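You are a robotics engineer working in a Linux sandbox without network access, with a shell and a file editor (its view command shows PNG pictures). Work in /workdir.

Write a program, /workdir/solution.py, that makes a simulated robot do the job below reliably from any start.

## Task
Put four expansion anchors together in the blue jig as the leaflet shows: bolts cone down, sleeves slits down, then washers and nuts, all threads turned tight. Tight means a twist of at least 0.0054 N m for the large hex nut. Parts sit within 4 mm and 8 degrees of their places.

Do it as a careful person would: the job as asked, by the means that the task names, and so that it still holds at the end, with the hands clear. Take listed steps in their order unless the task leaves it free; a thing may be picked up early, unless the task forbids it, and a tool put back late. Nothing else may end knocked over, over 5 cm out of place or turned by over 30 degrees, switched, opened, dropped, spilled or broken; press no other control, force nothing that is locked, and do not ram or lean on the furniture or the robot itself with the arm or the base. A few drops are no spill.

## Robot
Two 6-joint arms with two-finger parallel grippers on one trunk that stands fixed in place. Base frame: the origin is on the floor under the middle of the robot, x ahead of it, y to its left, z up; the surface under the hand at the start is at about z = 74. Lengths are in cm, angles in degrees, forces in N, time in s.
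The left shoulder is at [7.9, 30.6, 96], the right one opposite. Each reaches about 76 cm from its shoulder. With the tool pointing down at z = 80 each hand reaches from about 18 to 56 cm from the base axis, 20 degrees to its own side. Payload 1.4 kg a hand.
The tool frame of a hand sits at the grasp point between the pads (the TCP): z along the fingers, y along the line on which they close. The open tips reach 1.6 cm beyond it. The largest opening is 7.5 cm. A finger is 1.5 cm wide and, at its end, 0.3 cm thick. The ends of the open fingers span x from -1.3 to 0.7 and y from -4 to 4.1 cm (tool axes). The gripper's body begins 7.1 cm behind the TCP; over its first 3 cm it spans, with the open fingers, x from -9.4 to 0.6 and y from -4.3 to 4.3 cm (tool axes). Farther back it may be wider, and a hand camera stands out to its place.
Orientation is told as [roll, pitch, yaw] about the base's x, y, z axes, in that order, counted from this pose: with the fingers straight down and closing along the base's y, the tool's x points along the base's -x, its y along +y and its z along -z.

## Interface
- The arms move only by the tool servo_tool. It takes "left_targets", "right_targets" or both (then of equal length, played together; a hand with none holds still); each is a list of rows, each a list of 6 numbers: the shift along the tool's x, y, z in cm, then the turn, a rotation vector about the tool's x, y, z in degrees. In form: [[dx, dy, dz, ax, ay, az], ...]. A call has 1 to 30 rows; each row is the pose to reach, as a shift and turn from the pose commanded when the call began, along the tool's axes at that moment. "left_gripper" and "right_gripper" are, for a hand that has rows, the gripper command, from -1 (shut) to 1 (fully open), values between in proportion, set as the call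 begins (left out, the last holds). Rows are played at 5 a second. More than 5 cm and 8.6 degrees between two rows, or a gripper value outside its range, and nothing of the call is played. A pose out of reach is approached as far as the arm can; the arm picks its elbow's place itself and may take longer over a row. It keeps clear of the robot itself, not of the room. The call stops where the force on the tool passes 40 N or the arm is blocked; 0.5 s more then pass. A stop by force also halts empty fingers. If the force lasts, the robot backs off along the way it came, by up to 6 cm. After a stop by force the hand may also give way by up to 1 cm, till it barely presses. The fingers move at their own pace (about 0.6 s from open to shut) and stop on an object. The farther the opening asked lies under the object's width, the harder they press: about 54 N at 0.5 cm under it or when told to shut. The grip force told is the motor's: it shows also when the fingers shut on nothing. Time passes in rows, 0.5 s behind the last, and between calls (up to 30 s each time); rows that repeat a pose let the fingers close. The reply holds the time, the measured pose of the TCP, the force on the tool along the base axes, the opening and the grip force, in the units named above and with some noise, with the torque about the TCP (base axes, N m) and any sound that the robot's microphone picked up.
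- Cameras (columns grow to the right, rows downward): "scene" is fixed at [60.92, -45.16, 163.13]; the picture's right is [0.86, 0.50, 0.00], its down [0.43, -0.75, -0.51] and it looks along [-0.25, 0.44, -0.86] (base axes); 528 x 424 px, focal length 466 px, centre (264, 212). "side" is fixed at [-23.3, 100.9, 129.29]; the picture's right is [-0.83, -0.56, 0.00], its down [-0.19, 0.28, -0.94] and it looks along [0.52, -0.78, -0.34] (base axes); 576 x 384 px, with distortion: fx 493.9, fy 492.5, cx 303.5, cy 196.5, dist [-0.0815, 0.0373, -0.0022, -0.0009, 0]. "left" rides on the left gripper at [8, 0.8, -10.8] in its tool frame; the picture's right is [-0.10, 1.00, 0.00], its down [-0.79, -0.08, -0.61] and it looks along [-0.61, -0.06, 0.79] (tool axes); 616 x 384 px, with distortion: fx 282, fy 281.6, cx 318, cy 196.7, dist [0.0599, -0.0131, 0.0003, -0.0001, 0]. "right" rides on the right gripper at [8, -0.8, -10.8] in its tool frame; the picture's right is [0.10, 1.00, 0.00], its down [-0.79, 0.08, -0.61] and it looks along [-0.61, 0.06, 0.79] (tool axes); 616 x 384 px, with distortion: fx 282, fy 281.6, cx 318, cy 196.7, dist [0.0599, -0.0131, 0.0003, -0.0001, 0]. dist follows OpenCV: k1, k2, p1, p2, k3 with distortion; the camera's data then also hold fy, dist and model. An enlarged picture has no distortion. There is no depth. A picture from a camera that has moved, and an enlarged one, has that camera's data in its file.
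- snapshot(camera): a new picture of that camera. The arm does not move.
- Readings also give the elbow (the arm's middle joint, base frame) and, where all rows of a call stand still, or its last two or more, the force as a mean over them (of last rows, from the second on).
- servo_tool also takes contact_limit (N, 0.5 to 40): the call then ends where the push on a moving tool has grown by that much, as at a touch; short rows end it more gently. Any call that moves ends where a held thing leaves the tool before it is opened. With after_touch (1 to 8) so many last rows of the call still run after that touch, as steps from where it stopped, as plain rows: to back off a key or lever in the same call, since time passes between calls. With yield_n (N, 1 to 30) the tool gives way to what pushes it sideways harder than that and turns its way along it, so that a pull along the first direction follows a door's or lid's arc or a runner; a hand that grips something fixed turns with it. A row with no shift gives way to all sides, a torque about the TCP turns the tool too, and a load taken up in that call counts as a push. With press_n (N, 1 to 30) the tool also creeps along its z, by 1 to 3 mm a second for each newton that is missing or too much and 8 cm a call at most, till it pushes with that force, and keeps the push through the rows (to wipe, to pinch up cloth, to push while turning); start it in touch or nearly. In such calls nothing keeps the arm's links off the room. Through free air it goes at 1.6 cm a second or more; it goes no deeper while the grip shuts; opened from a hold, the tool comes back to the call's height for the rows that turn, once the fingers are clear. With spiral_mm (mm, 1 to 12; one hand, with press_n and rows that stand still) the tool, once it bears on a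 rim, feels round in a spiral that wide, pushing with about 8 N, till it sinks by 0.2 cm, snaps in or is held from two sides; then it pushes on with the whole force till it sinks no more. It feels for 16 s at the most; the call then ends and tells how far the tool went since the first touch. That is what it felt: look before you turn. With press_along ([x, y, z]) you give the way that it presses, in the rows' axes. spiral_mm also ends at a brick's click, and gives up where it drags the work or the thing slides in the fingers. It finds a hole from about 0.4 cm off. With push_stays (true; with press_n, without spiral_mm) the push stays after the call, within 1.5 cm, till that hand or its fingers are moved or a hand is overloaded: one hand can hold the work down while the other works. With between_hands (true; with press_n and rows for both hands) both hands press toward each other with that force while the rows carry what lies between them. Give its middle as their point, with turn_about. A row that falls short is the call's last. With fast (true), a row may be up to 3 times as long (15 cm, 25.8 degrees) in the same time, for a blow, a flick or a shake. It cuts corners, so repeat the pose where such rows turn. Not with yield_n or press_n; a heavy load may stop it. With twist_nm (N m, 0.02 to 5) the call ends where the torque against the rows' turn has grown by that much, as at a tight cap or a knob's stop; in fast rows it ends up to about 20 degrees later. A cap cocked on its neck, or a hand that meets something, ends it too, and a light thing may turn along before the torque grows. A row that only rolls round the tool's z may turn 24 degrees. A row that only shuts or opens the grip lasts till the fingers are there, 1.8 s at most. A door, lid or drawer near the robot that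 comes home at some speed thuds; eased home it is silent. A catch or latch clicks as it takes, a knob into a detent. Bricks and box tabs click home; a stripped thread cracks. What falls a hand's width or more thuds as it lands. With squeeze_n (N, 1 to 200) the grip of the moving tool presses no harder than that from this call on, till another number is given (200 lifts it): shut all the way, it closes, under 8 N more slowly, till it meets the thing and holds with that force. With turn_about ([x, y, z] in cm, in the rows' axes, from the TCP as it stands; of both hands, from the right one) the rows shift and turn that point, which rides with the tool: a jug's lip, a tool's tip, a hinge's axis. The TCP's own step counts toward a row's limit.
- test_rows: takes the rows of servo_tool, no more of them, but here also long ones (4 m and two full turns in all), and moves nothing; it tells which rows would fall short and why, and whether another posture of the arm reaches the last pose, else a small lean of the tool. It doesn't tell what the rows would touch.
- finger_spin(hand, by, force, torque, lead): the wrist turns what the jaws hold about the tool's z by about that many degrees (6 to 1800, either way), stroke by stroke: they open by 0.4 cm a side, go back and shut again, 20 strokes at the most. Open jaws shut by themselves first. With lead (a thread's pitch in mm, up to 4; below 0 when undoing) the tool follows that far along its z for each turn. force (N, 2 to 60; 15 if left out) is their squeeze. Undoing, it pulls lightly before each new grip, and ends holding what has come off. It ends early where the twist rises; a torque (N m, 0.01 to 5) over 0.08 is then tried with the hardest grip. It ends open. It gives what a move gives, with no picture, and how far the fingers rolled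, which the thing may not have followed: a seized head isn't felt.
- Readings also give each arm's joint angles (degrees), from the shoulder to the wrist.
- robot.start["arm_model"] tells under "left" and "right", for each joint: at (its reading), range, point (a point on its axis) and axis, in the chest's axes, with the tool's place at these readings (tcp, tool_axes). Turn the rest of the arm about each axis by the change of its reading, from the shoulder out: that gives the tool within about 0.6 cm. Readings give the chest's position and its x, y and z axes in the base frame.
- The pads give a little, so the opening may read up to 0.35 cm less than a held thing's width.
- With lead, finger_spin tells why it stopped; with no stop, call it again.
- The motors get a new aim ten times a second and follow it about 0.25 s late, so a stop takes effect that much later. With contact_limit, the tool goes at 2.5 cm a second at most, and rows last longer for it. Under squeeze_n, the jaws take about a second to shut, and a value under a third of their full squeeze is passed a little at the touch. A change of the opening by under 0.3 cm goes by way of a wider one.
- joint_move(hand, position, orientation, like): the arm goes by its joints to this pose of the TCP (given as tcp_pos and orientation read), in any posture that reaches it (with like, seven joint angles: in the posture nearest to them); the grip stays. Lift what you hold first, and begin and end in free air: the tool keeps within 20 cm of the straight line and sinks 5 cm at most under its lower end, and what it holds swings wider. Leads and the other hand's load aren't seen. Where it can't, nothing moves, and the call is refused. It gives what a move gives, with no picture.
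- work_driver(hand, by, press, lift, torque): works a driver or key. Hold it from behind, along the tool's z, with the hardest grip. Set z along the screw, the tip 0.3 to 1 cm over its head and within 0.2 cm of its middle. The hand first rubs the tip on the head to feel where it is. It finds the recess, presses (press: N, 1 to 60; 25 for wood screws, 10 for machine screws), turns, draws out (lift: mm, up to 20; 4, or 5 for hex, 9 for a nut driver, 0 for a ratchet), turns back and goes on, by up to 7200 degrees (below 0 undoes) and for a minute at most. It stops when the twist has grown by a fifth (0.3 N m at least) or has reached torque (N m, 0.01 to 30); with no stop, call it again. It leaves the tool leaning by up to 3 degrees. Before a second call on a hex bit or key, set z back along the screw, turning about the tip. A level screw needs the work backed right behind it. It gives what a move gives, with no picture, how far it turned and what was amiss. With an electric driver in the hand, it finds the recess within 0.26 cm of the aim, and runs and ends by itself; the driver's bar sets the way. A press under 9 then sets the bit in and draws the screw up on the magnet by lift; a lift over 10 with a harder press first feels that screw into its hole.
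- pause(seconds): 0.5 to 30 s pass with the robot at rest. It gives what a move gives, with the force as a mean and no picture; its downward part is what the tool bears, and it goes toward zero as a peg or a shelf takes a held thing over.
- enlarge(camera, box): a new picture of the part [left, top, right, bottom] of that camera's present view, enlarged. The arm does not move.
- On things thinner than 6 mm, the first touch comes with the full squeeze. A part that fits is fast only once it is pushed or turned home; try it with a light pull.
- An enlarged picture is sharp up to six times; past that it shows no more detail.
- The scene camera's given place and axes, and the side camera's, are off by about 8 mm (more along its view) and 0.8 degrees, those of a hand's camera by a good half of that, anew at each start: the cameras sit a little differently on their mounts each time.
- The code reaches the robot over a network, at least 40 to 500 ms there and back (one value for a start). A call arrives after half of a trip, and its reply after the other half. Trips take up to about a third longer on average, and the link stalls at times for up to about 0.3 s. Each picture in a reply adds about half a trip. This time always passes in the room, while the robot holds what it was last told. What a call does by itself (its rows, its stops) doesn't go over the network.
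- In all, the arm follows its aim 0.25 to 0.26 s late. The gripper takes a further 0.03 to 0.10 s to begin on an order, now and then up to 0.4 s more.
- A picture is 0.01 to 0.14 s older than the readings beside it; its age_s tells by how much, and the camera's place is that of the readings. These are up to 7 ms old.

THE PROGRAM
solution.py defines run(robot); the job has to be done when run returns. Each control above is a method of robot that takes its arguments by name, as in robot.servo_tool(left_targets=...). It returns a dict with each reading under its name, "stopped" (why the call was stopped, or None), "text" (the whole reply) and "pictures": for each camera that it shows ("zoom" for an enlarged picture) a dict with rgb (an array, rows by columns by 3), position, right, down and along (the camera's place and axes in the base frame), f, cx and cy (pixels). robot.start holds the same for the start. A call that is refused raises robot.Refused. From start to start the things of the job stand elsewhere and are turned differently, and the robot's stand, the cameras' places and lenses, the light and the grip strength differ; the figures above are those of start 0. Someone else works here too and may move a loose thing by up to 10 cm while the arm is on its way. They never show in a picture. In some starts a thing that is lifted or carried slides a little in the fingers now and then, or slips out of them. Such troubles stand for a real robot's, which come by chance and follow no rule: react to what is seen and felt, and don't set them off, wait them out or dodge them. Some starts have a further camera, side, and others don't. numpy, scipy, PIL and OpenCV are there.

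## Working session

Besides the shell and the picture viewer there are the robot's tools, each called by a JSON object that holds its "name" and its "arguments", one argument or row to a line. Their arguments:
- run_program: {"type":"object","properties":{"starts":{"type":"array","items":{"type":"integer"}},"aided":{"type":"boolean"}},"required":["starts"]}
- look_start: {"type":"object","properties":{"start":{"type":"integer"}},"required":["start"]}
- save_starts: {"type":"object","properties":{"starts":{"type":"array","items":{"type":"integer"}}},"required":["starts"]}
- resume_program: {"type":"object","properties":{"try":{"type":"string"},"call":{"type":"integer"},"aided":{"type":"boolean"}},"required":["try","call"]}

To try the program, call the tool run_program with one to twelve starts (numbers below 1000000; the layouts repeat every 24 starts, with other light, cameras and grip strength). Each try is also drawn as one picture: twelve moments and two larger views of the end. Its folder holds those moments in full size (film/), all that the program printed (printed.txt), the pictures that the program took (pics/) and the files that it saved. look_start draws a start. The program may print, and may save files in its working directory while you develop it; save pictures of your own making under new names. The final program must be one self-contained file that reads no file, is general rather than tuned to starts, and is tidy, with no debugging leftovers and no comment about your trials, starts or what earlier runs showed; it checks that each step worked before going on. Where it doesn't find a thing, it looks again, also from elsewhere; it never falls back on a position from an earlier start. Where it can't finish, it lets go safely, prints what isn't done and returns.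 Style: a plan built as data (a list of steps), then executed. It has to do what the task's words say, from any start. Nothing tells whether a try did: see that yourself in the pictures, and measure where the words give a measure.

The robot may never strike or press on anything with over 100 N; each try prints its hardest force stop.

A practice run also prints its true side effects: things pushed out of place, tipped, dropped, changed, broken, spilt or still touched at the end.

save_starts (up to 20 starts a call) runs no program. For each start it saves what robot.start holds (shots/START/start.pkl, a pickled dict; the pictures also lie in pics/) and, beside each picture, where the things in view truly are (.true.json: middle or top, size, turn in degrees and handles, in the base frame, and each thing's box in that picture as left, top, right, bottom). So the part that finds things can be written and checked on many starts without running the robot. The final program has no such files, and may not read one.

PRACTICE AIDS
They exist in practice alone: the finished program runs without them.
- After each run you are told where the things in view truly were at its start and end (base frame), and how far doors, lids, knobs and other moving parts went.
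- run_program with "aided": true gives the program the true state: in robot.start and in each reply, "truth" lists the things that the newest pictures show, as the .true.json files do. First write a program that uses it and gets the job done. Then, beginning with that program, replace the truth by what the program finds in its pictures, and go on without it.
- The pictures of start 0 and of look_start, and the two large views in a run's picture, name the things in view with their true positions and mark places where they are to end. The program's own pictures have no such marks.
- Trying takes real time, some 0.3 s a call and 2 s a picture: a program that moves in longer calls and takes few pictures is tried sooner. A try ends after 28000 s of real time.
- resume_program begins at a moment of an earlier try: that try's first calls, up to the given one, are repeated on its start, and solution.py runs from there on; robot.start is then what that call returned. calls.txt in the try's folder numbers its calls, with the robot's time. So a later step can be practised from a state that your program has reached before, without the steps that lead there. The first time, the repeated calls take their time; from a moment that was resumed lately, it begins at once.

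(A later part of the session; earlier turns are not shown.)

View /workdir/dev/m.png

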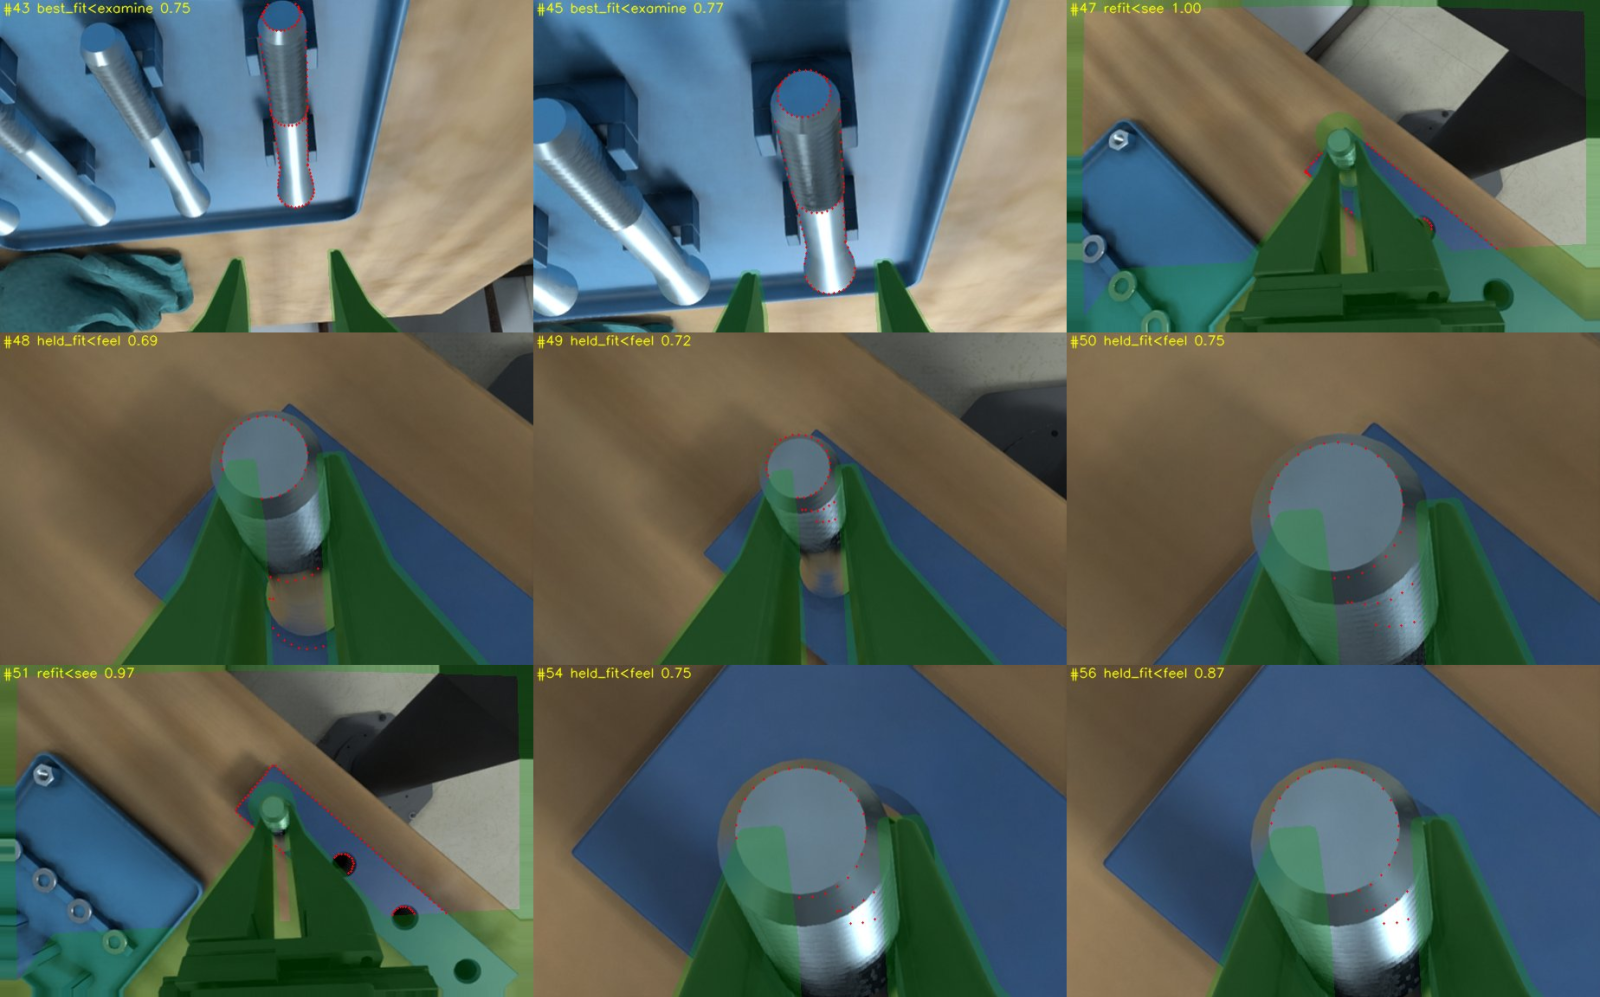

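```bash
cd /workdir; ls dev dev/src; wc -l dev/src/*.py; ls runs | tail -20; nproc
```

```text
dev:
base.py
bolts.pkl
build.sh
cal0.pkl
chk.py
ed.py
ends.pkl
exp1.py
exp10.py
exp2.py
exp3.py
exp4.py
exp5.py
exp6.py
exp7.py
exp8.py
exp9.py
fing.py
fing2.py
fits.py
full.py
full3.py
last_full.py
lg.sh
lib.py
list.py
m.png
m1.png
mont.py
part.py
res.sh
scenes0.png
scenes1.png
show.py
src
surv.pkl
t1.py
t10.py
t11.py
t12.py
t13.py
t14.py
t15.py
t16.py
t17.py
t18.py
t19.py
t2.py
t20.py
t21.py
t22.py
t23.py
t24.py
t25.py
t26.py
t27.py
t28.py
t29.py
t3.py
t30.py
t31.py
t32.py
t33.py
t4.py
t40.py
t41.py
t5.py
t6.py
t7.py
t8.py
t9.py
v0.py

dev/src:
a_geom.py
b_view.py
c_shapes.py
d_arm.py
e_find.py
f_bench.py
g_plan.py
h_scout.py
i_fitter.py
j_run.py
x_dev.py
   126 dev/src/a_geom.py
   223 dev/src/b_view.py
   161 dev/src/c_shapes.py
   293 dev/src/d_arm.py
   210 dev/src/e_find.py
   205 dev/src/f_bench.py
   212 dev/src/g_plan.py
   276 dev/src/h_scout.py
   550 dev/src/i_fitter.py
    31 dev/src/j_run.py
   113 dev/src/x_dev.py
  2400 total
019_start0
019_start1
019_start2
020_start1
020_start2
021_start2
022_start27
022_start28
023_start5
023_start6
024_start7
024_start8
025_start7
026_start33
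026_start34
027_start35
027_start36
028_start0
029_start40
029_start45
2
```

```bash
cd /workdir; cat dev/src/a_geom.py dev/src/b_view.py
```

```text
import contextlib
import copy
import functools
import itertools
import math
from dataclasses import dataclass

import cv2
import numpy as np
from scipy import ndimage as ndi
from scipy.optimize import least_squares
from scipy.spatial.transform import Rotation

# ---------------------------------------------------------------- sizes (cm)

TABLE = 74.0
JIG_LENGTH, JIG_WIDTH, JIG_HEIGHT = 26.0, 5.0, 3.4
JIG_TOP = TABLE + JIG_HEIGHT
HOLES = (-9.9, -3.3, 3.3, 9.9)
NUT_FLATS, NUT_HEIGHT = 1.9, 1.0
NUT_HOLD = 30.0                 # the hand's heading from the nut's x at which the pads lie firmly
TRAY_HALF = {"bolt tray": (10.05, 10.15), "sleeve tray": (10.0, 10.57)}
TRAY_FLOOR, TRAY_RIM = 0.4, 1.0
LEAFLET_HALF = 21.0
TIP = 1.6                       # the finger tips lie this far beyond the TCP
FULL_GAP = 7.5
UNSEEN = 0.15                   # the match granted to an edge that is out of view

X, Y, Z = np.eye(3)
DOWN = np.diag([-1.0, 1.0, -1.0])


class Trouble(Exception):
    """A step did not work."""


# ------------------------------------------------------------------ geometry

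def rot(v):
    """Rotation matrix of a rotation vector in degrees."""
    return cv2.Rodrigues(np.radians(np.asarray(v, float)))[0]


def unrot(R):
    return Rotation.from_matrix(R).as_rotvec(degrees=True)


def frame(R=None, p=(0, 0, 0)):
    T = np.eye(4)
    T[:3, 3] = p
    if R is not None:
        T[:3, :3] = R
    return T


def inv(T):
    return frame(T[:3, :3].T, -T[:3, :3].T @ T[:3, 3])


def apply(T, points):
    return np.asarray(points, float) @ T[:3, :3].T + T[:3, 3]


def shifted(T, d):
    return frame(T[:3, :3], T[:3, 3] + d)


def flat(x, y, yaw=0.0, z=TABLE):
    """A level pose."""
    return frame(rot(Z * yaw), (x, y, z))


def yaw_of(T):
    return bearing(T[:3, 0])


def turned(T, point, turn):
    """The pose T, turned by a rotation vector about a point."""
    R = rot(turn)
    return frame(R, point - R @ point) @ T


def nudge(x):
    """Pose of six numbers: a rotation vector, then a shift."""
    return frame(rot(x[:3]), x[3:6])


def unnudge(T):
    return np.r_[unrot(T[:3, :3]), T[:3, 3]]


def norm(v):
    return float(np.linalg.norm(v))


def unit(v):
    return v / np.linalg.norm(v, axis=-1, keepdims=True)


def bearing(v):
    return math.degrees(math.atan2(v[1], v[0]))


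def level(degrees):
    """Horizontal unit vector with that bearing."""
    return rot(Z * degrees) @ X


def wrap(angle, period=360.0):
    return (angle + period / 2) % period - period / 2


def attitude(heading, lean=0.0):
    """Tool axes: the camera faces `heading`, the fingers lean that way from straight down."""
    return rot(Z * heading) @ rot(-Y * lean) @ DOWN


def between(A, B, share):
    turn = unrot(A[:3, :3].T @ B[:3, :3])
    return frame(A[:3, :3] @ rot(turn * share), A[:3, 3] + (B[:3, 3] - A[:3, 3]) * share)


def apart(A, B):
    """Distance and angle between two poses."""
    return norm(A[:3, 3] - B[:3, 3]), norm(unrot(A[:3, :3].T @ B[:3, :3]))



# ------------------------------------------------------------------ pictures

class View:
    """A picture without distortion, the pose of its camera, and a mask of what is hidden."""

    def __init__(self, picture):
        self.rgb = np.asarray(picture["rgb"])
        axes = np.array([picture["right"], picture["down"], picture["along"]], float).T
        self.pose = self.told = frame(Rotation.from_matrix(axes).as_matrix(), picture["position"])
        self.focal = np.array([picture["f"], picture.get("fy", picture["f"])], float)
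        self.centre = np.array([picture["cx"], picture["cy"]], float) - 0.5
        self.size = np.array(self.rgb.shape[1::-1])
        self.hidden = np.zeros(self.rgb.shape[:2], np.uint8)
        if np.any(picture.get("dist", 0)):
            K = np.vstack([np.c_[np.diag(self.focal), self.centre], Z])
            source, _ = cv2.initUndistortRectifyMap(K, np.array(picture["dist"], float), None, K,
                                                    self.size.tolist(), cv2.CV_32FC2)
            self.rgb = cv2.remap(self.rgb, source, None, cv2.INTER_CUBIC, borderMode=cv2.BORDER_REPLICATE)
            self.hidden[((source < 2) | (source > self.size - 3)).any(-1)] = 1
        self.image = cv2.GaussianBlur(self.rgb.astype(np.float32), (0, 0), 0.8)

    @property
    def eye(self):
        return self.pose[:3, 3]

    def project(self, points):
        local = apply(inv(self.pose), points)
        return local[..., :2] / np.maximum(local[..., 2:], 0.5) * self.focal + self.centre

    def ray(self, pixels):
        xy = (np.asarray(pixels, float) - self.centre) / self.focal
        return unit(np.concatenate([xy, np.ones_like(xy[..., :1])], -1)) @ self.pose[:3, :3].T

    def on_level(self, pixels, z):
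        ray = self.ray(pixels)
        return self.eye + ray * (z - self.eye[2]) / np.minimum(ray[..., 2:], -1e-3)

    def scale(self, point):
        """Pixels per cm at a point."""
        return self.focal[0] / max(apply(inv(self.pose), point)[2], 1.0)

    def sample(self, pixels, image=None):
        """Interpolated values at a two-dimensional array of pixels."""
        image = self.image if image is None else image
        return cv2.remap(image, pixels.astype(np.float32), None, cv2.INTER_LINEAR,
                         borderMode=cv2.BORDER_REPLICATE)

    def shows(self, pixels, margin=3):
        inside = ((pixels >= margin) & (pixels < self.size - margin)).all(-1)
        at = np.clip(pixels, 0, self.size - 1).astype(int)
        return inside & (self.hidden[at[..., 1], at[..., 0]] == 0)

    def hide(self, points, margin=0.0):
        """Masks the convex hull of some points, grown by a margin in cm."""
        hull = cv2.convexHull(np.clip(self.project(points), -9000, 9000).astype(np.int32))
        cv2.fillConvexPoly(self.hidden, hull, 1)
        grow = int(2 * margin * min(self.scale(np.mean(points, 0)), self.focal[0] / 5))
        if grow:
            cv2.polylines(self.hidden, [hull], True, 1, grow)

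    def without(self, hulls, margin):
        """A copy of the picture with some more things masked."""
        other = copy.copy(self)
        other.hidden = self.hidden.copy()
        for hull in hulls:
            other.hide(hull, margin)
        return other

    def tint(self):
        """For each pixel, how much bluer than red and how green it is, whatever the light."""
        red, green, blue = np.moveaxis(np.log(self.image + 8), -1, 0)
        return np.dstack([blue - red, green - (red + blue) / 2])

    def blueness(self):
        """A copy of the picture in which only the outlines of blue things show."""
        other = copy.copy(self)
        other.image = np.repeat(np.clip(self.tint()[..., :1], -0.2, 0.55) * 80, 3, -1)
        return other

    def edge_maps(self, blur):
        """How much each pixel looks like an edge, for twelve directions of the edge's normal."""
        image = cv2.GaussianBlur(self.image, (0, 0), 0.5 * blur)
        dx, dy = (cv2.Sobel(image, cv2.CV_32F, *order) * math.sqrt(blur) / 8 for order in ((1, 0), (0, 1)))
        xx, xy, yy = (dx * dx).sum(-1), (dx * dy).sum(-1), (dy * dy).sum(-1)
        maps = []
        for angle in np.arange(12) * np.pi / 12:
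            c, s = math.cos(angle), math.sin(angle)
            across = np.maximum(c * c * xx + 2 * c * s * xy + s * s * yy, 0)
            along, across = np.sqrt(np.maximum(xx + yy - across, 0)), np.sqrt(across)
            edge = np.maximum(across - 1.5 * along, 0) / (across + 5)
            edge[self.hidden > 0] = UNSEEN
            edge[[0, -1]] = edge[:, [0, -1]] = UNSEEN
            maps.append(cv2.GaussianBlur(edge, (0, 0), 0.5 * blur))
        return np.array(maps)


def segment(a, b, count):
    """Points on a straight edge, each with the edge's direction."""
    a, b = np.array(a, float), np.array(b, float)
    share = (np.arange(count)[:, None] + 0.5) / count
    return np.hstack([a + (b - a) * share, np.tile(unit(b - a), (count, 1))])


def ring(radius, z, count, x=0.0):
    angle = np.arange(count) * 2 * np.pi / count
    c, s, o = np.cos(angle), np.sin(angle), np.zeros(count)
    return np.stack([x + radius * c, radius * s, z + o, -s, c, o], 1)


def outline(view, shape, T, everywhere=False):
    """The visible edge points of a shape at pose T: own coordinates, pixels and normals."""
    edges = shape(apply(inv(T), view.eye))
    points = edges[:, :3]
    pixels = view.project(apply(T, points))
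    along = view.project(apply(T, points + 0.01 * edges[:, 3:])) - pixels
    normals = unit(along[:, ::-1] * [1, -1] + 1e-9)
    seen = view.shows(pixels) | everywhere
    return points[seen], pixels[seen], normals[seen]


def grid(step, *reaches):
    """Shifts at that spacing along some vectors, either way and as far as each is long."""
    shifts = np.zeros((1, 3))
    for reach in reaches:
        count = round(norm(reach) / step)
        shifts = (shifts[:, None] + np.linspace(-1, 1, 2 * count + 1)[:, None] * reach).reshape(-1, 3)
    return shifts


def match(view, maps, shape, T, shifts, all_round=False):
    """How well a shape's outline lies on edges, for each shift of it from the pose T.

    With `all_round`, its edges in one direction alone do not make a match.
    """
    points, _, normals = outline(view, shape, T, everywhere=True)
    bins = np.round(np.arctan2(normals[:, 1], normals[:, 0]) / np.pi * 12).astype(np.int32) % 12
    local = apply(inv(view.pose) @ T, points).astype(np.float32).T
    moves = (shifts @ view.pose[:3, :3]).astype(np.float32).T[:, :, None]
    depth = np.maximum(local[2] + moves[2], 1.0)
    column, row = (np.clip((local[k] + moves[k]) / depth * float(view.focal[k]) + float(view.centre[k] + 0.5),
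                           0, view.size[k] - 1).astype(np.int32) for k in (0, 1))
    values = maps[bins, row, column]
    if all_round:
        main = (bins - np.bincount(bins).argmax() + 2) % 12 < 5
        return np.sqrt(values[:, main].mean(1) * values[:, ~main].mean(1))
    return values.mean(1)


def search(view, shape, poses, step, *reaches):
    """The best match among some poses, each shifted over a grid: its score and pose."""
    maps = view.edge_maps(max(1.0, step * view.scale(poses[0][:3, 3])))
    shifts, best = grid(step, *reaches), (-1.0, None)
    distrust = 0.02 * (shifts ** 2).sum(1) / max(map(norm, reaches)) ** 2
    for T in poses:
        scores = match(view, maps, shape, T, shifts) - distrust
        if scores.max() > best[0]:
            best = float(scores.max()), shifted(T, shifts[scores.argmax()])
    return best


def nearest_edges(view, pixels, normals, reach):
    """Offset along each normal to the best colour edge, and that edge's strength."""
    steps = np.arange(-reach - 1, reach + 1.01, 0.5)
    colours = view.sample(pixels[:, None] + normals[:, None] * steps[:, None])
    slope = np.linalg.norm(colours[:, 2:] - colours[:, :-2], axis=-1)
    steps = steps[2:-2]
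    before, here, after = slope[:, :-2], slope[:, 1:-1], slope[:, 2:]
    peak = (here >= before) & (here >= after)
    best = np.argmax(peak * np.sqrt(here) * (1 - 0.6 * (steps / reach) ** 2), 1)
    row = np.arange(len(pixels))
    a, b, c = before[row, best], here[row, best], after[row, best]
    fine = np.clip(0.5 * (a - c) / np.minimum(a - 2 * b + c, -1e-6), -0.5, 0.5)
    return steps[best] + 0.5 * fine, b * peak[row, best]


class Fit:
    """A shape laid onto the edges in pictures.

    `spread` is the doubt in the guess: three turns, then three shifts, in the shape's own
    axes, or a root of their covariance. `score` is the share of the outline that lies on an
    edge, `count` the number of outline points in view.
    """

    def __init__(self, views, shape, guess, spread, reaches=(5, 4, 3, 2, 2), start=None):
        views = views if isinstance(views, list) else [views]
        root = np.diag(spread) if np.ndim(spread) == 1 else np.asarray(spread)
        self.pose, self.score, self.count = guess if start is None else start, 0.0, 0
        self.covariance = root @ root.T
        weights = np.linalg.pinv(root) @ unnudge(inv(guess) @ self.pose)
        self.pose = guess @ nudge(root @ weights)
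        for reach in reaches:
            rows, misses, strengths = [], [], []
            for view in views:
                points, pixels, normals = outline(view, shape, self.pose)
                if len(points) < 4:
                    continue
                grain = max(1.0, view.scale(apply(self.pose, points.mean(0))) / 35)
                offsets, strength = nearest_edges(view, pixels, normals, reach * grain)
                moved = [view.project(apply(guess @ nudge(root @ (weights + 0.01 * e)), points))
                         for e in np.eye(len(weights))]
                rows.append(np.stack([((m - pixels) * normals).sum(1) for m in moved], 1) / 0.01 / grain)
                misses.append(offsets / grain)
                strengths.append(strength)
            if not rows:
                return
            J, miss, strength = np.vstack(rows), np.concatenate(misses), np.concatenate(strengths)
            trust = np.clip((strength - 1.5) / 6, 0, 1)
            step = np.zeros(len(weights))
            for width in reach * np.array([1.0, 0.5, 0.3, 0.2, 0.2]):
                w = trust / (1 + ((miss - J @ step) / width) ** 2) ** 2
                normal = J.T @ (J * w[:, None]) + np.eye(len(weights))
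                step = np.linalg.solve(normal, J.T @ (w * miss) - weights)
            weights = weights + step
            self.pose = guess @ nudge(root @ weights)
            self.covariance = root @ np.linalg.inv(normal) @ root.T
            self.score = float(np.mean((abs(miss - J @ step) < 0.9) & (strength > 3)))
            self.count = len(miss)

    @property
    def place(self):
        return self.pose[:3, 3]
```

```bash
cd /workdir; cat dev/src/c_shapes.py dev/src/d_arm.py
```

```text
# -------------------------------------------------------------------- shapes
# A shape maps the eye's place in its own axes to the edges that show from there.

def finger_shape(gap):
    def shape(eye):
        edges = []
        for side in (-1, 1):
            def at(x, out, z):
                return x, side * (gap / 2 + out), z
            edges += [segment(at(0.48, 0.08, 1.625), at(0.48, 0.16, 1.625), 3),
                      segment(at(0.48, 0.35, 1.35), at(0.48, 0.783, -1.06), 20)[:-1],
                      segment(at(0.48, 0.783, -1.06), at(0.48, 2.047, -4.06), 20)[1:]]
            if side * eye[1] < gap / 2 - 0.3:
                edges += [segment(at(0.18, 0.006, TIP), at(-0.75, 0.006, TIP), 8)[:-1],
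                          segment(at(-0.75, 0.006, TIP), at(-3.26, 0.082, -1.4), 20)[1:]]
        return np.vstack(edges)
    return shape


def gripper_hulls(gap):
    """Convex pieces of the gripper, in tool axes."""
    cuts = ((1.63, -0.75, 0.3), (-1.06, -3.0, 0.78), (-7.1, -8.0, 3.35))
    hulls = [list(itertools.product((-9.4, 0.7), (-7.5, 7.5), (-6.0, -9.0)))]
    for side in (-1, 1):
        for pair in (cuts[:2], cuts[1:]):
            hulls.append([(x, side * (gap / 2 + out), z) for z, far, thick in pair
                          for x in (0.48, far) for out in (0, thick)])
    return [np.array(hull) for hull in hulls]


def jig_shape(empty=range(4)):
    """The jig, from the middle of its top, with the holes that are empty."""
    a, b, h = JIG_LENGTH / 2, JIG_WIDTH / 2, -JIG_HEIGHT

    def shape(eye):
        edges = []
        for s in (-1, 1):
            edges += [segment((-a, s * b, 0), (a, s * b, 0), 60),
                      segment((s * a, -b, 0), (s * a, b, 0), 16)]
            if s * eye[1] > b + 2:
                edges.append(segment((-a, s * b, h), (a, s * b, h), 30))
            if s * eye[0] > a + 2:
                edges.append(segment((s * a, -b, h), (s * a, b, h), 8))
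            for t in (-1, 1):
                if (t * eye[0] > a) != (s * eye[1] > b):
                    edges.append(segment((t * a, s * b, 0), (t * a, s * b, h), 8))
        for k in empty:
            rim = ring(0.88, -0.2, 24, HOLES[k])
            sight = eye - rim[:, :3]
            outward = (rim[:, :3] - (HOLES[k], 0, -0.2)) / 0.88
            edges.append(rim[(sight * outward).sum(1) < 0.8 * sight[:, 2]])
        return np.vstack(edges)
    return shape


def tray_shape(name):
    """A tray's silhouette, from the middle of its underside."""
    a, b = TRAY_HALF[name]

    def shape(eye):
        edges = []
        for s in (-1, 1):
            z = 0 if s * eye[0] > a else TRAY_RIM
            edges.append(segment((s * a, 1.3 - b, z), (s * a, b - 1.3, z), 40))
            z = 0 if s * eye[1] > b else TRAY_RIM
            edges.append(segment((1.3 - a, s * b, z), (a - 1.3, s * b, z), 40))
        return np.vstack(edges)
    return shape


def lathe(profile, rings, density=6):
    """A turned part. `profile` is its closed section as (radius, height), counter-clockwise;
    `rings` are the corners of it that show as lines."""
    profile = np.array(profile, float)
    section = np.zeros((2400, 300), np.uint8)
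    cv2.fillPoly(section, [np.round(profile * 200 + [0, 200]).astype(np.int32)], 1)
    section[:, 0] = section[:, 1]
    section = cv2.erode(section, np.ones((3, 3), np.uint8))
    lines = np.vstack([ring(r, z, int(5 * density)) for r, z in rings])
    steps = np.geomspace(0.03, 10, 45)[:, None, None]

    def shape(eye):
        edges, away, side = [lines], math.hypot(*eye[:2]), math.atan2(eye[1], eye[0])
        for (r0, z0), (r1, z1) in zip(profile, profile[1:]):
            facing = (r0 + (r1 - r0) / max(z1 - z0, 1e-6) * (eye[2] - z0)) / away
            if z1 - z0 > 0.2 and abs(facing) < 1:
                for angle in (side - math.acos(facing), side + math.acos(facing)):
                    c, s = math.cos(angle), math.sin(angle)
                    seen = (z1 - z0) * away / norm(eye - (0, 0, z0))
                    edges.append(segment((r0 * c, r0 * s, z0), (r1 * c, r1 * s, z1),
                                         math.ceil(density * seen)))
        edges = np.vstack(edges)
        way = edges[:, :3] + steps * unit(eye - edges[:, :3])
        rows = np.clip(way[..., 2] * 200 + 200.5, 0, 2399).astype(int)
        columns = np.clip(np.hypot(way[..., 0], way[..., 1]) * 200 + 0.5, 0, 299).astype(int)
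        return edges[~section[rows, columns].any(0)]
    return shape


BOLT_PROFILE = [(0, 0), (0.78, 0), (0.78, 0.12), (0.545, 2.0), (0.545, 5.45), (0.575, 5.46), (0.58, 8.6),
                (0.6, 8.7), (0.45, 9), (0, 9)]
BOLT = lathe(BOLT_PROFILE, [(0.78, 0), (0.575, 5.46), (0.45, 9)])
SLEEVE = lathe([(0.65, 0), (0.8, 0), (0.8, 6.6), (0.65, 6.6)], [(0.8, 0), (0.8, 6.6), (0.65, 6.6)])
WASHER = lathe([(0.65, 0), (1.2, 0), (1.2, 0.25), (0.65, 0.25)], [(1.2, 0), (1.2, 0.25), (0.65, 0.25)])
BEVEL = [(0.655, 0), (1.2, 0), (1.2, 0.2), (1.15, 0.25), (0.69, 0.25), (0.655, 0.215)]
BEVELLED_WASHER = lathe(BEVEL, BEVEL)       # the washer with its other face up


def nut_shape(eye):
    """The nut, from the middle of its underside, with two flats facing along y."""
    turns = np.arange(6) * 60.0
    corners = np.array([level(turn) for turn in turns]) * NUT_FLATS / math.sqrt(3)
    faces = [eye @ level(turn + 30) > NUT_FLATS / 2 for turn in turns]
    top = Z * NUT_HEIGHT
    edges = [ring(0.91, NUT_HEIGHT, 30), ring(0.645, NUT_HEIGHT, 18), ring(0.525, NUT_HEIGHT - 0.08, 18)]
    for k in range(6):
        a, b = corners[k], corners[(k + 1) % 6]
        for corner in (a, b):
            edges.append(segment(corner + top - 0.1 * Z, (a + b) / 2 + top - 0.01 * Z, 4))
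            if faces[k]:
                edges.append(segment(corner + 0.1 * Z, (a + b) / 2 + 0.01 * Z, 3))
        if faces[k] != faces[k - 1]:
            edges.append(segment(a + 0.1 * Z, a + top - 0.1 * Z, 3))
    return np.vstack(edges)


def above(shape, z):
    """The part of a shape that lies above a height."""
    def part(eye):
        edges = shape(eye)
        return edges[edges[:, 2] > z]
    return part


def drum(radius, bottom, top):
    """Points that enclose a cylinder."""
    return np.vstack([ring(radius * 1.04, z, 12)[:, :3] for z in (bottom, top)])


def box_corners(a, b, bottom, top):
    return np.array(list(itertools.product((-a, a), (-b, b), (bottom, top))))


@dataclass
class Kind:
    """A kind of part. Its origin is the middle of the end that goes down."""
    shapes: tuple       # one for each face that may be up
    length: float
    radius: float
    width: float        # where the fingers hold it
    seat: float         # height of its origin over the jig's top, once fitted
    hover: float        # height at which it is aimed at its place
    squeeze: float


KINDS = {"bolt": Kind((BOLT,), 9.0, 0.78, 1.1, -2.6, 1.5, 200),
         "sleeve": Kind((SLEEVE,), 6.6, 0.8, 1.6, -1.43, 2.0, 200),
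         "washer": Kind((WASHER, BEVELLED_WASHER), 0.25, 1.2, 2.4, 5.17, 3.0, 40),
         "nut": Kind((nut_shape,), NUT_HEIGHT, 1.1, NUT_FLATS, 5.42, 3.0, 200)}
BOLT_TIP = KINDS["bolt"].seat + KINDS["bolt"].length

# ---------------------------------------------------------------------- arms

JOINTS = [0, 1, 3, 4, 5, 6]
MOUNTS = {"left": nudge(np.array([-28.42, -31.36, 91.76, 7.984, 0.784, -10.70])),
          "right": nudge(np.array([-30.555, -27.713, 81.09, 7.984, -0.79, -10.737]))}
# Doubt in an arm's model: joint zeros, joint sag, the stand's turn and shift, the camera's turn
# about the finger tips. The left arm sets the frame, so the right one may stand farther off in it.
ARM_DOUBT = {side: np.array([2.5] * 6 + [0.3, 0.3, 0.6] + [0.4, 0.4, 0.1, off, off, 0.3] + [0.25] * 3)
             for side, off in (("left", 0.3), ("right", 2.0))}


def angle_about(axis, a, b):
    a, b = a - axis * (a @ axis), b - axis * (b @ axis)
    return math.degrees(math.atan2(np.cross(a, b) @ axis, a @ b))


class Arm:
    """One arm. All poses are true ones: the readings, corrected by what the camera has shown."""

    def __init__(self, robot, side):
        self.robot, self.side = robot, side
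        self.sign = 1 if side == "left" else -1
        model = robot.start["arm_model"][side]
        chest = np.array(robot.start["chest position"])
        self.at = np.array(model["at"])[JOINTS]
        self.range = np.array(model["range"])[JOINTS]
        self.axes = unit(np.array(model["axis"])[JOINTS])
        self.points = np.array(model["point"])[JOINTS] + chest
        self.home = frame(Rotation.from_matrix(np.array(model["tool_axes"]).T).as_matrix(),
                          model["tcp"] + chest)
        self.wrist = self.points[5] + self.axes[5] * ((self.points[4] - self.points[5]) @ self.axes[5])
        self.errors = np.zeros(len(ARM_DOUBT[side]))
        self.mount = self.seat = MOUNTS[side]
        self.lens = self.wood = None
        self.sightings = []
        self.load = None            # the part in the fingers, with its pose in tool axes
        self.resting = False
        self.take(robot.start)
        self.aim, self.lag = self.told, np.zeros(3)

    # -- readings

    def take(self, reply):
        def get(name):
            return np.array(reply[f"{self.side}_{name}"], float)
        turn = Rotation.from_euler("xyz", get("orientation"), degrees=True).as_matrix()
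        self.told = frame(turn @ DOWN, get("tcp_pos"))
        self.joints = get("joint angles")[JOINTS]
        self.gap = float(get("finger_gap"))
        self.text = reply["text"]

    @property
    def tool(self):
        return self.correction(self.joints) @ self.told

    @property
    def place(self):
        return self.tool[:3, 3]

    @property
    def base(self):
        return self.points[0]

    # -- kinematics

    def chain(self, joints):
        """The joints' axes and points, and the tool's pose."""
        T, axes, points = np.eye(4), [], []
        for axis, point, angle in zip(self.axes, self.points, joints - self.at):
            axes.append(T[:3, :3] @ axis)
            points.append(apply(T, point))
            R = rot(axis * angle)
            T = T @ frame(R, point - R @ point)
        return np.array(axes), np.array(points), T @ self.home

    def correction(self, joints, errors=None, chain=None):
        """What carries the tool from where it is read to where it is."""
        errors = self.errors if errors is None else errors
        axes, points, tool = chain or self.chain(joints)
        weights = ((points[2], 12.0), (points[3], 10.0), (apply(tool, (-4.4, 0, -12)), 12.0))
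        offsets = errors[:6].copy()
        for k in range(3):
            load = sum(newton * np.cross(axes[k + 1], at - points[k + 1])[2] for at, newton in weights[k:])
            offsets[k + 1] -= errors[6 + k] * load / 100
        T = frame(p=points[0]) @ nudge(errors[9:15]) @ frame(p=-points[0])
        for axis, point, angle in zip(axes, points, offsets):
            R = rot(axis * angle)
            T = T @ frame(R, point - R @ point)
        return T

    def solve(self, T):
        """The joint angles of a pose as it is read, or None if it is too far."""
        a, p = self.axes, self.points
        motion = T @ inv(self.home)
        wrist = apply(motion, self.wrist)
        swing = angle_about(a[0], self.wrist - p[0], wrist - p[0])
        back = rot(-a[0] * swing)
        wrist, R = p[0] + back @ (wrist - p[0]), back @ motion[:3, :3]
        side = math.degrees(math.asin(np.clip(R @ a[5] @ a[1], -1, 1)) - math.asin(a[5] @ a[1]))
        side *= np.sign(np.cross(a[4], a[5]) @ a[1])
        pitch = angle_about(a[1], rot(a[4] * side) @ a[5], R @ a[5])
        roll = angle_about(a[5], a[4], rot(-a[4] * side) @ rot(-a[1] * pitch) @ R @ a[4])
        span = wrist - rot(a[1] * pitch) @ (self.wrist - p[3]) - p[1]
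        upper, fore = p[2] - p[1], p[3] - p[2]
        bend = (span @ span - upper @ upper - fore @ fore) / (2 * norm(upper) * norm(fore))
        if abs(bend) > 1:
            return None
        elbow = math.degrees(math.acos(bend)) - angle_about(a[1], upper, fore)
        shoulder = angle_about(a[1], upper + rot(a[1] * elbow) @ fore, span)
        return wrap(self.at + [swing, shoulder, elbow, pitch - shoulder - elbow, side, roll])

    def posture(self, T, rounds=3):
        """The joint readings and the read pose that put the tool at T, or None."""
        joints, told = self.solve(T), T
        for _ in range(rounds):
            if joints is None:
                return None
            told = inv(self.correction(joints)) @ T
            joints = self.solve(told)
        return None if joints is None else (joints, told)

    def ease(self, T):
        """Degrees to spare in the joints at T; below zero where the arm should not go."""
        found = self.posture(T, 1)
        if found is None:
            return -90.0
        joints = found[0]
        spare = min((joints - self.range[:, 0]).min(), (self.range[:, 1] - joints).min(), joints[2] - 30)
        corners = apply(T, [(9, 0, -11), (-9, 0, -9), (-4.4, 0, -17), (-4.4, 7, -9), (-4.4, -7, -9)])
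        room = np.maximum(corners[:, 0] - 16, corners[:, 2] - 108).min()
        return min(spare, 5 * room + 5) if room > 0 else 5 * room

    # -- moving

    def play(self, poses, gap=None, wait=0, **options):
        """Runs through true poses, after some still rows. Tells whether it came to the end without a stop."""
        aims = []
        for T in poses:
            found = self.posture(T)
            aims.append(shifted(found[1] if found else inv(self.correction(self.joints)) @ T, self.lag))
        rows, last, pace = [self.aim] * wait, self.aim, 3 if options.get("fast") else 1
        for aim in aims:
            far, turn = apart(last, aim)
            count = math.ceil(max(far / 4.8, turn / 8.4, 1e-6) / pace)
            rows += [between(last, aim, (k + 1) / count) for k in range(count)]
            last = aim
        self.resting = False
        if gap is not None:
            options.update(self.opening(gap))
        size = math.ceil(len(rows) / math.ceil(len(rows) / 30))
        return all(self.send(rows[first:first + size], **options) for first in range(0, len(rows), size))

    def send(self, rows, **options):
        steps = [np.roll(unnudge(inv(self.aim) @ T), 3).tolist() for T in rows]
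        reply = self.robot.servo_tool(**{f"{self.side}_targets": steps}, **options)
        self.take(reply)
        self.aim = rows[-1]
        if reply["stopped"] or "out of reach" in reply["text"]:
            self.resume()
            return False
        return True

    def resume(self):
        """Takes up from where the arm stands, after a move that it has ended by itself."""
        self.aim, self.lag = self.told, np.zeros(3)

    def line(self, T, step=2.5, rest=1, **options):
        """Moves straight to T, at `step` cm a row."""
        start = self.correction(self.joints) @ shifted(self.aim, -self.lag)
        far, turn = apart(start, T)
        count = math.ceil(max(far / step, turn / 8, 1e-6))
        return self.play([between(start, T, (k + 1) / count) for k in range(count)] + [T] * rest, **options)

    def relax(self):
        """Stops pressing on whatever the hand has come to rest against."""
        self.lag = np.zeros(3)
        self.line(self.tool, 0.5)

    def sweep(self, T):
        """Poses from here to T, evenly in the joints."""
        found = self.posture(T)
        if found is None:
            raise Trouble(f"the {self.side} hand does not reach {np.round(T[:3, 3], 1)}")
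        fine = []
        for share in np.linspace(0, 1, 61):
            joints = self.joints + (found[0] - self.joints) * share
            chain = self.chain(joints)
            fine.append(self.correction(joints, chain=chain) @ chain[2])
        poses = [self.tool]
        for way, after in zip(fine[1:], fine[2:]):
            far, turn = apart(poses[-1], after)
            if far > 3.5 or turn > 8:
                poses.append(way)
        return poses + [T]

    def descend(self, T, heights, point=(0, 0, TIP), **options):
        """Brings a point of the tool down to where it lies at T, by way of some heights over it.

        Each step makes up for part of the last one's miss. None goes back up, since friction
        would then hold the joints on their other side.
        """
        for height in heights:
            self.line(shifted(T, Z * height), 0.7, **options)
            self.correct(shifted(T, Z * height), point)

    def correct(self, T, point):
        """Leads the aim by part of the miss between the tool and T, where it was sent."""
        self.lag = np.clip(self.lag + 0.55 * (apply(T, point) - apply(self.tool, point)), -1.0, 1.0)

    def grip(self, gap, **options):
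        """Sets the fingers, with the arm holding still."""
        for _ in range(2):
            if self.send([self.aim] * 4, **self.opening(gap), **options):
                return

    def opening(self, gap):
        return {f"{self.side}_gripper": float(np.clip(2 * gap / FULL_GAP - 1, -1, 1))}

    # -- looking

    def look(self, points=None, margin=0.0):
        """A picture from the hand: all of it, or enlarged to some points with a margin in cm."""
        if points is None:
            view = View(self.robot.snapshot(camera=self.side)["pictures"][self.side])
            self.lens = view.focal, view.centre, view.size
        else:
            focal, centre, size = self.lens
            local = apply(inv(self.tool @ self.mount), np.atleast_2d(points))
            pixels = local[:, :2] / np.maximum(local[:, 2:], 1) * focal + centre
            half = np.ptp(pixels, axis=0) / 2 + margin * focal / max(local[:, 2].mean(), 1)
            half = size * np.clip((half / size).max(), 1 / 12, 1 / 2)
            middle = np.clip((pixels.min(0) + pixels.max(0)) / 2, half, size - half)
            box = np.round(np.r_[middle - half, middle + half]).astype(int).tolist()
            view = View(self.robot.enlarge(camera=self.side, box=box)["pictures"]["zoom"])
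        view.joints = self.joints
        self.locate(view)
        for hull in gripper_hulls(self.gap):
            view.hide(apply(view.tool, hull), 0.15 if points is None else 0.06)
        return view

    def locate(self, view):
        """Gives a picture the true poses of its camera and of the tool."""
        view.read = view.told @ inv(MOUNTS[self.side])
        view.tool = self.correction(view.joints) @ view.read
        view.pose = view.tool @ self.mount

    def find_fingers(self):
        """Measures how the camera sits on the hand, from the fingers' outline."""
        wide = self.look()
        views = [wide, self.look(apply(self.tool, (0, 0, 0.3)), 3.25)]
        for view in views:
            view.pose, view.hidden[:] = MOUNTS[self.side], 0
        shape = finger_shape(self.gap)
        start = search(wide, shape, [np.eye(4)], 0.12, 1.6 * X, 1.6 * Y, 1.6 * Z)[1]
        for some in (views[:1], views):
            fit = Fit(some, shape, np.eye(4), [0.2, 0.2, 0.2, 0.4, 0.4, 0.4], start=start)
            start = fit.pose
        self.seat = self.mount = inv(fit.pose) @ MOUNTS[self.side]
        return fit.score

    def note(self, view, thing, fit):
        """Keeps a sighting of a thing for the calibration."""
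        jitter = np.diag(np.array([0.08, 0.08, 0.12, 0.05, 0.05, 0.03]) ** 2)
        weigh = np.linalg.inv(np.linalg.cholesky(fit.covariance + jitter))
        self.sightings.append((view.joints, view.read, thing, inv(view.pose) @ fit.pose, weigh))

    def calibrate(self, fixed):
        """Fits the arm's model to its sightings, and the level poses of all things sighted but one.

        Returns those poses and each sighting's miss.
        """
        things = list(dict.fromkeys(sighting[2] for sighting in self.sightings))
        chains = [self.chain(sighting[0]) for sighting in self.sightings]
        spread, count, tips = ARM_DOUBT[self.side], len(self.errors), frame(p=(0, 0, TIP))

        def unpack(x):
            errors = x[:count] * spread
            poses = {thing: thing.pose @ flat(*w * (3, 3, 10) * (thing is not fixed), 0)
                     for thing, w in zip(things, x[count:].reshape(-1, 3))}
            return errors, tips @ frame(rot(errors[15:])) @ inv(tips) @ self.seat, poses

        def misses(x):
            errors, mount, poses = unpack(x)
            return np.concatenate([x] + [
                weigh @ unnudge(inv(self.correction(joints, errors, chain) @ read @ mount @ seen) @ poses[thing])
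                for chain, (joints, read, thing, seen, weigh) in zip(chains, self.sightings)])

        start = np.r_[self.errors / spread, np.zeros(3 * len(things))]
        result = least_squares(misses, start, loss="soft_l1", f_scale=2.0, ftol=1e-4)
        self.errors, self.mount, poses = unpack(result.x)
        return poses, abs(result.fun[len(start):]).reshape(-1, 6).max(1)
```

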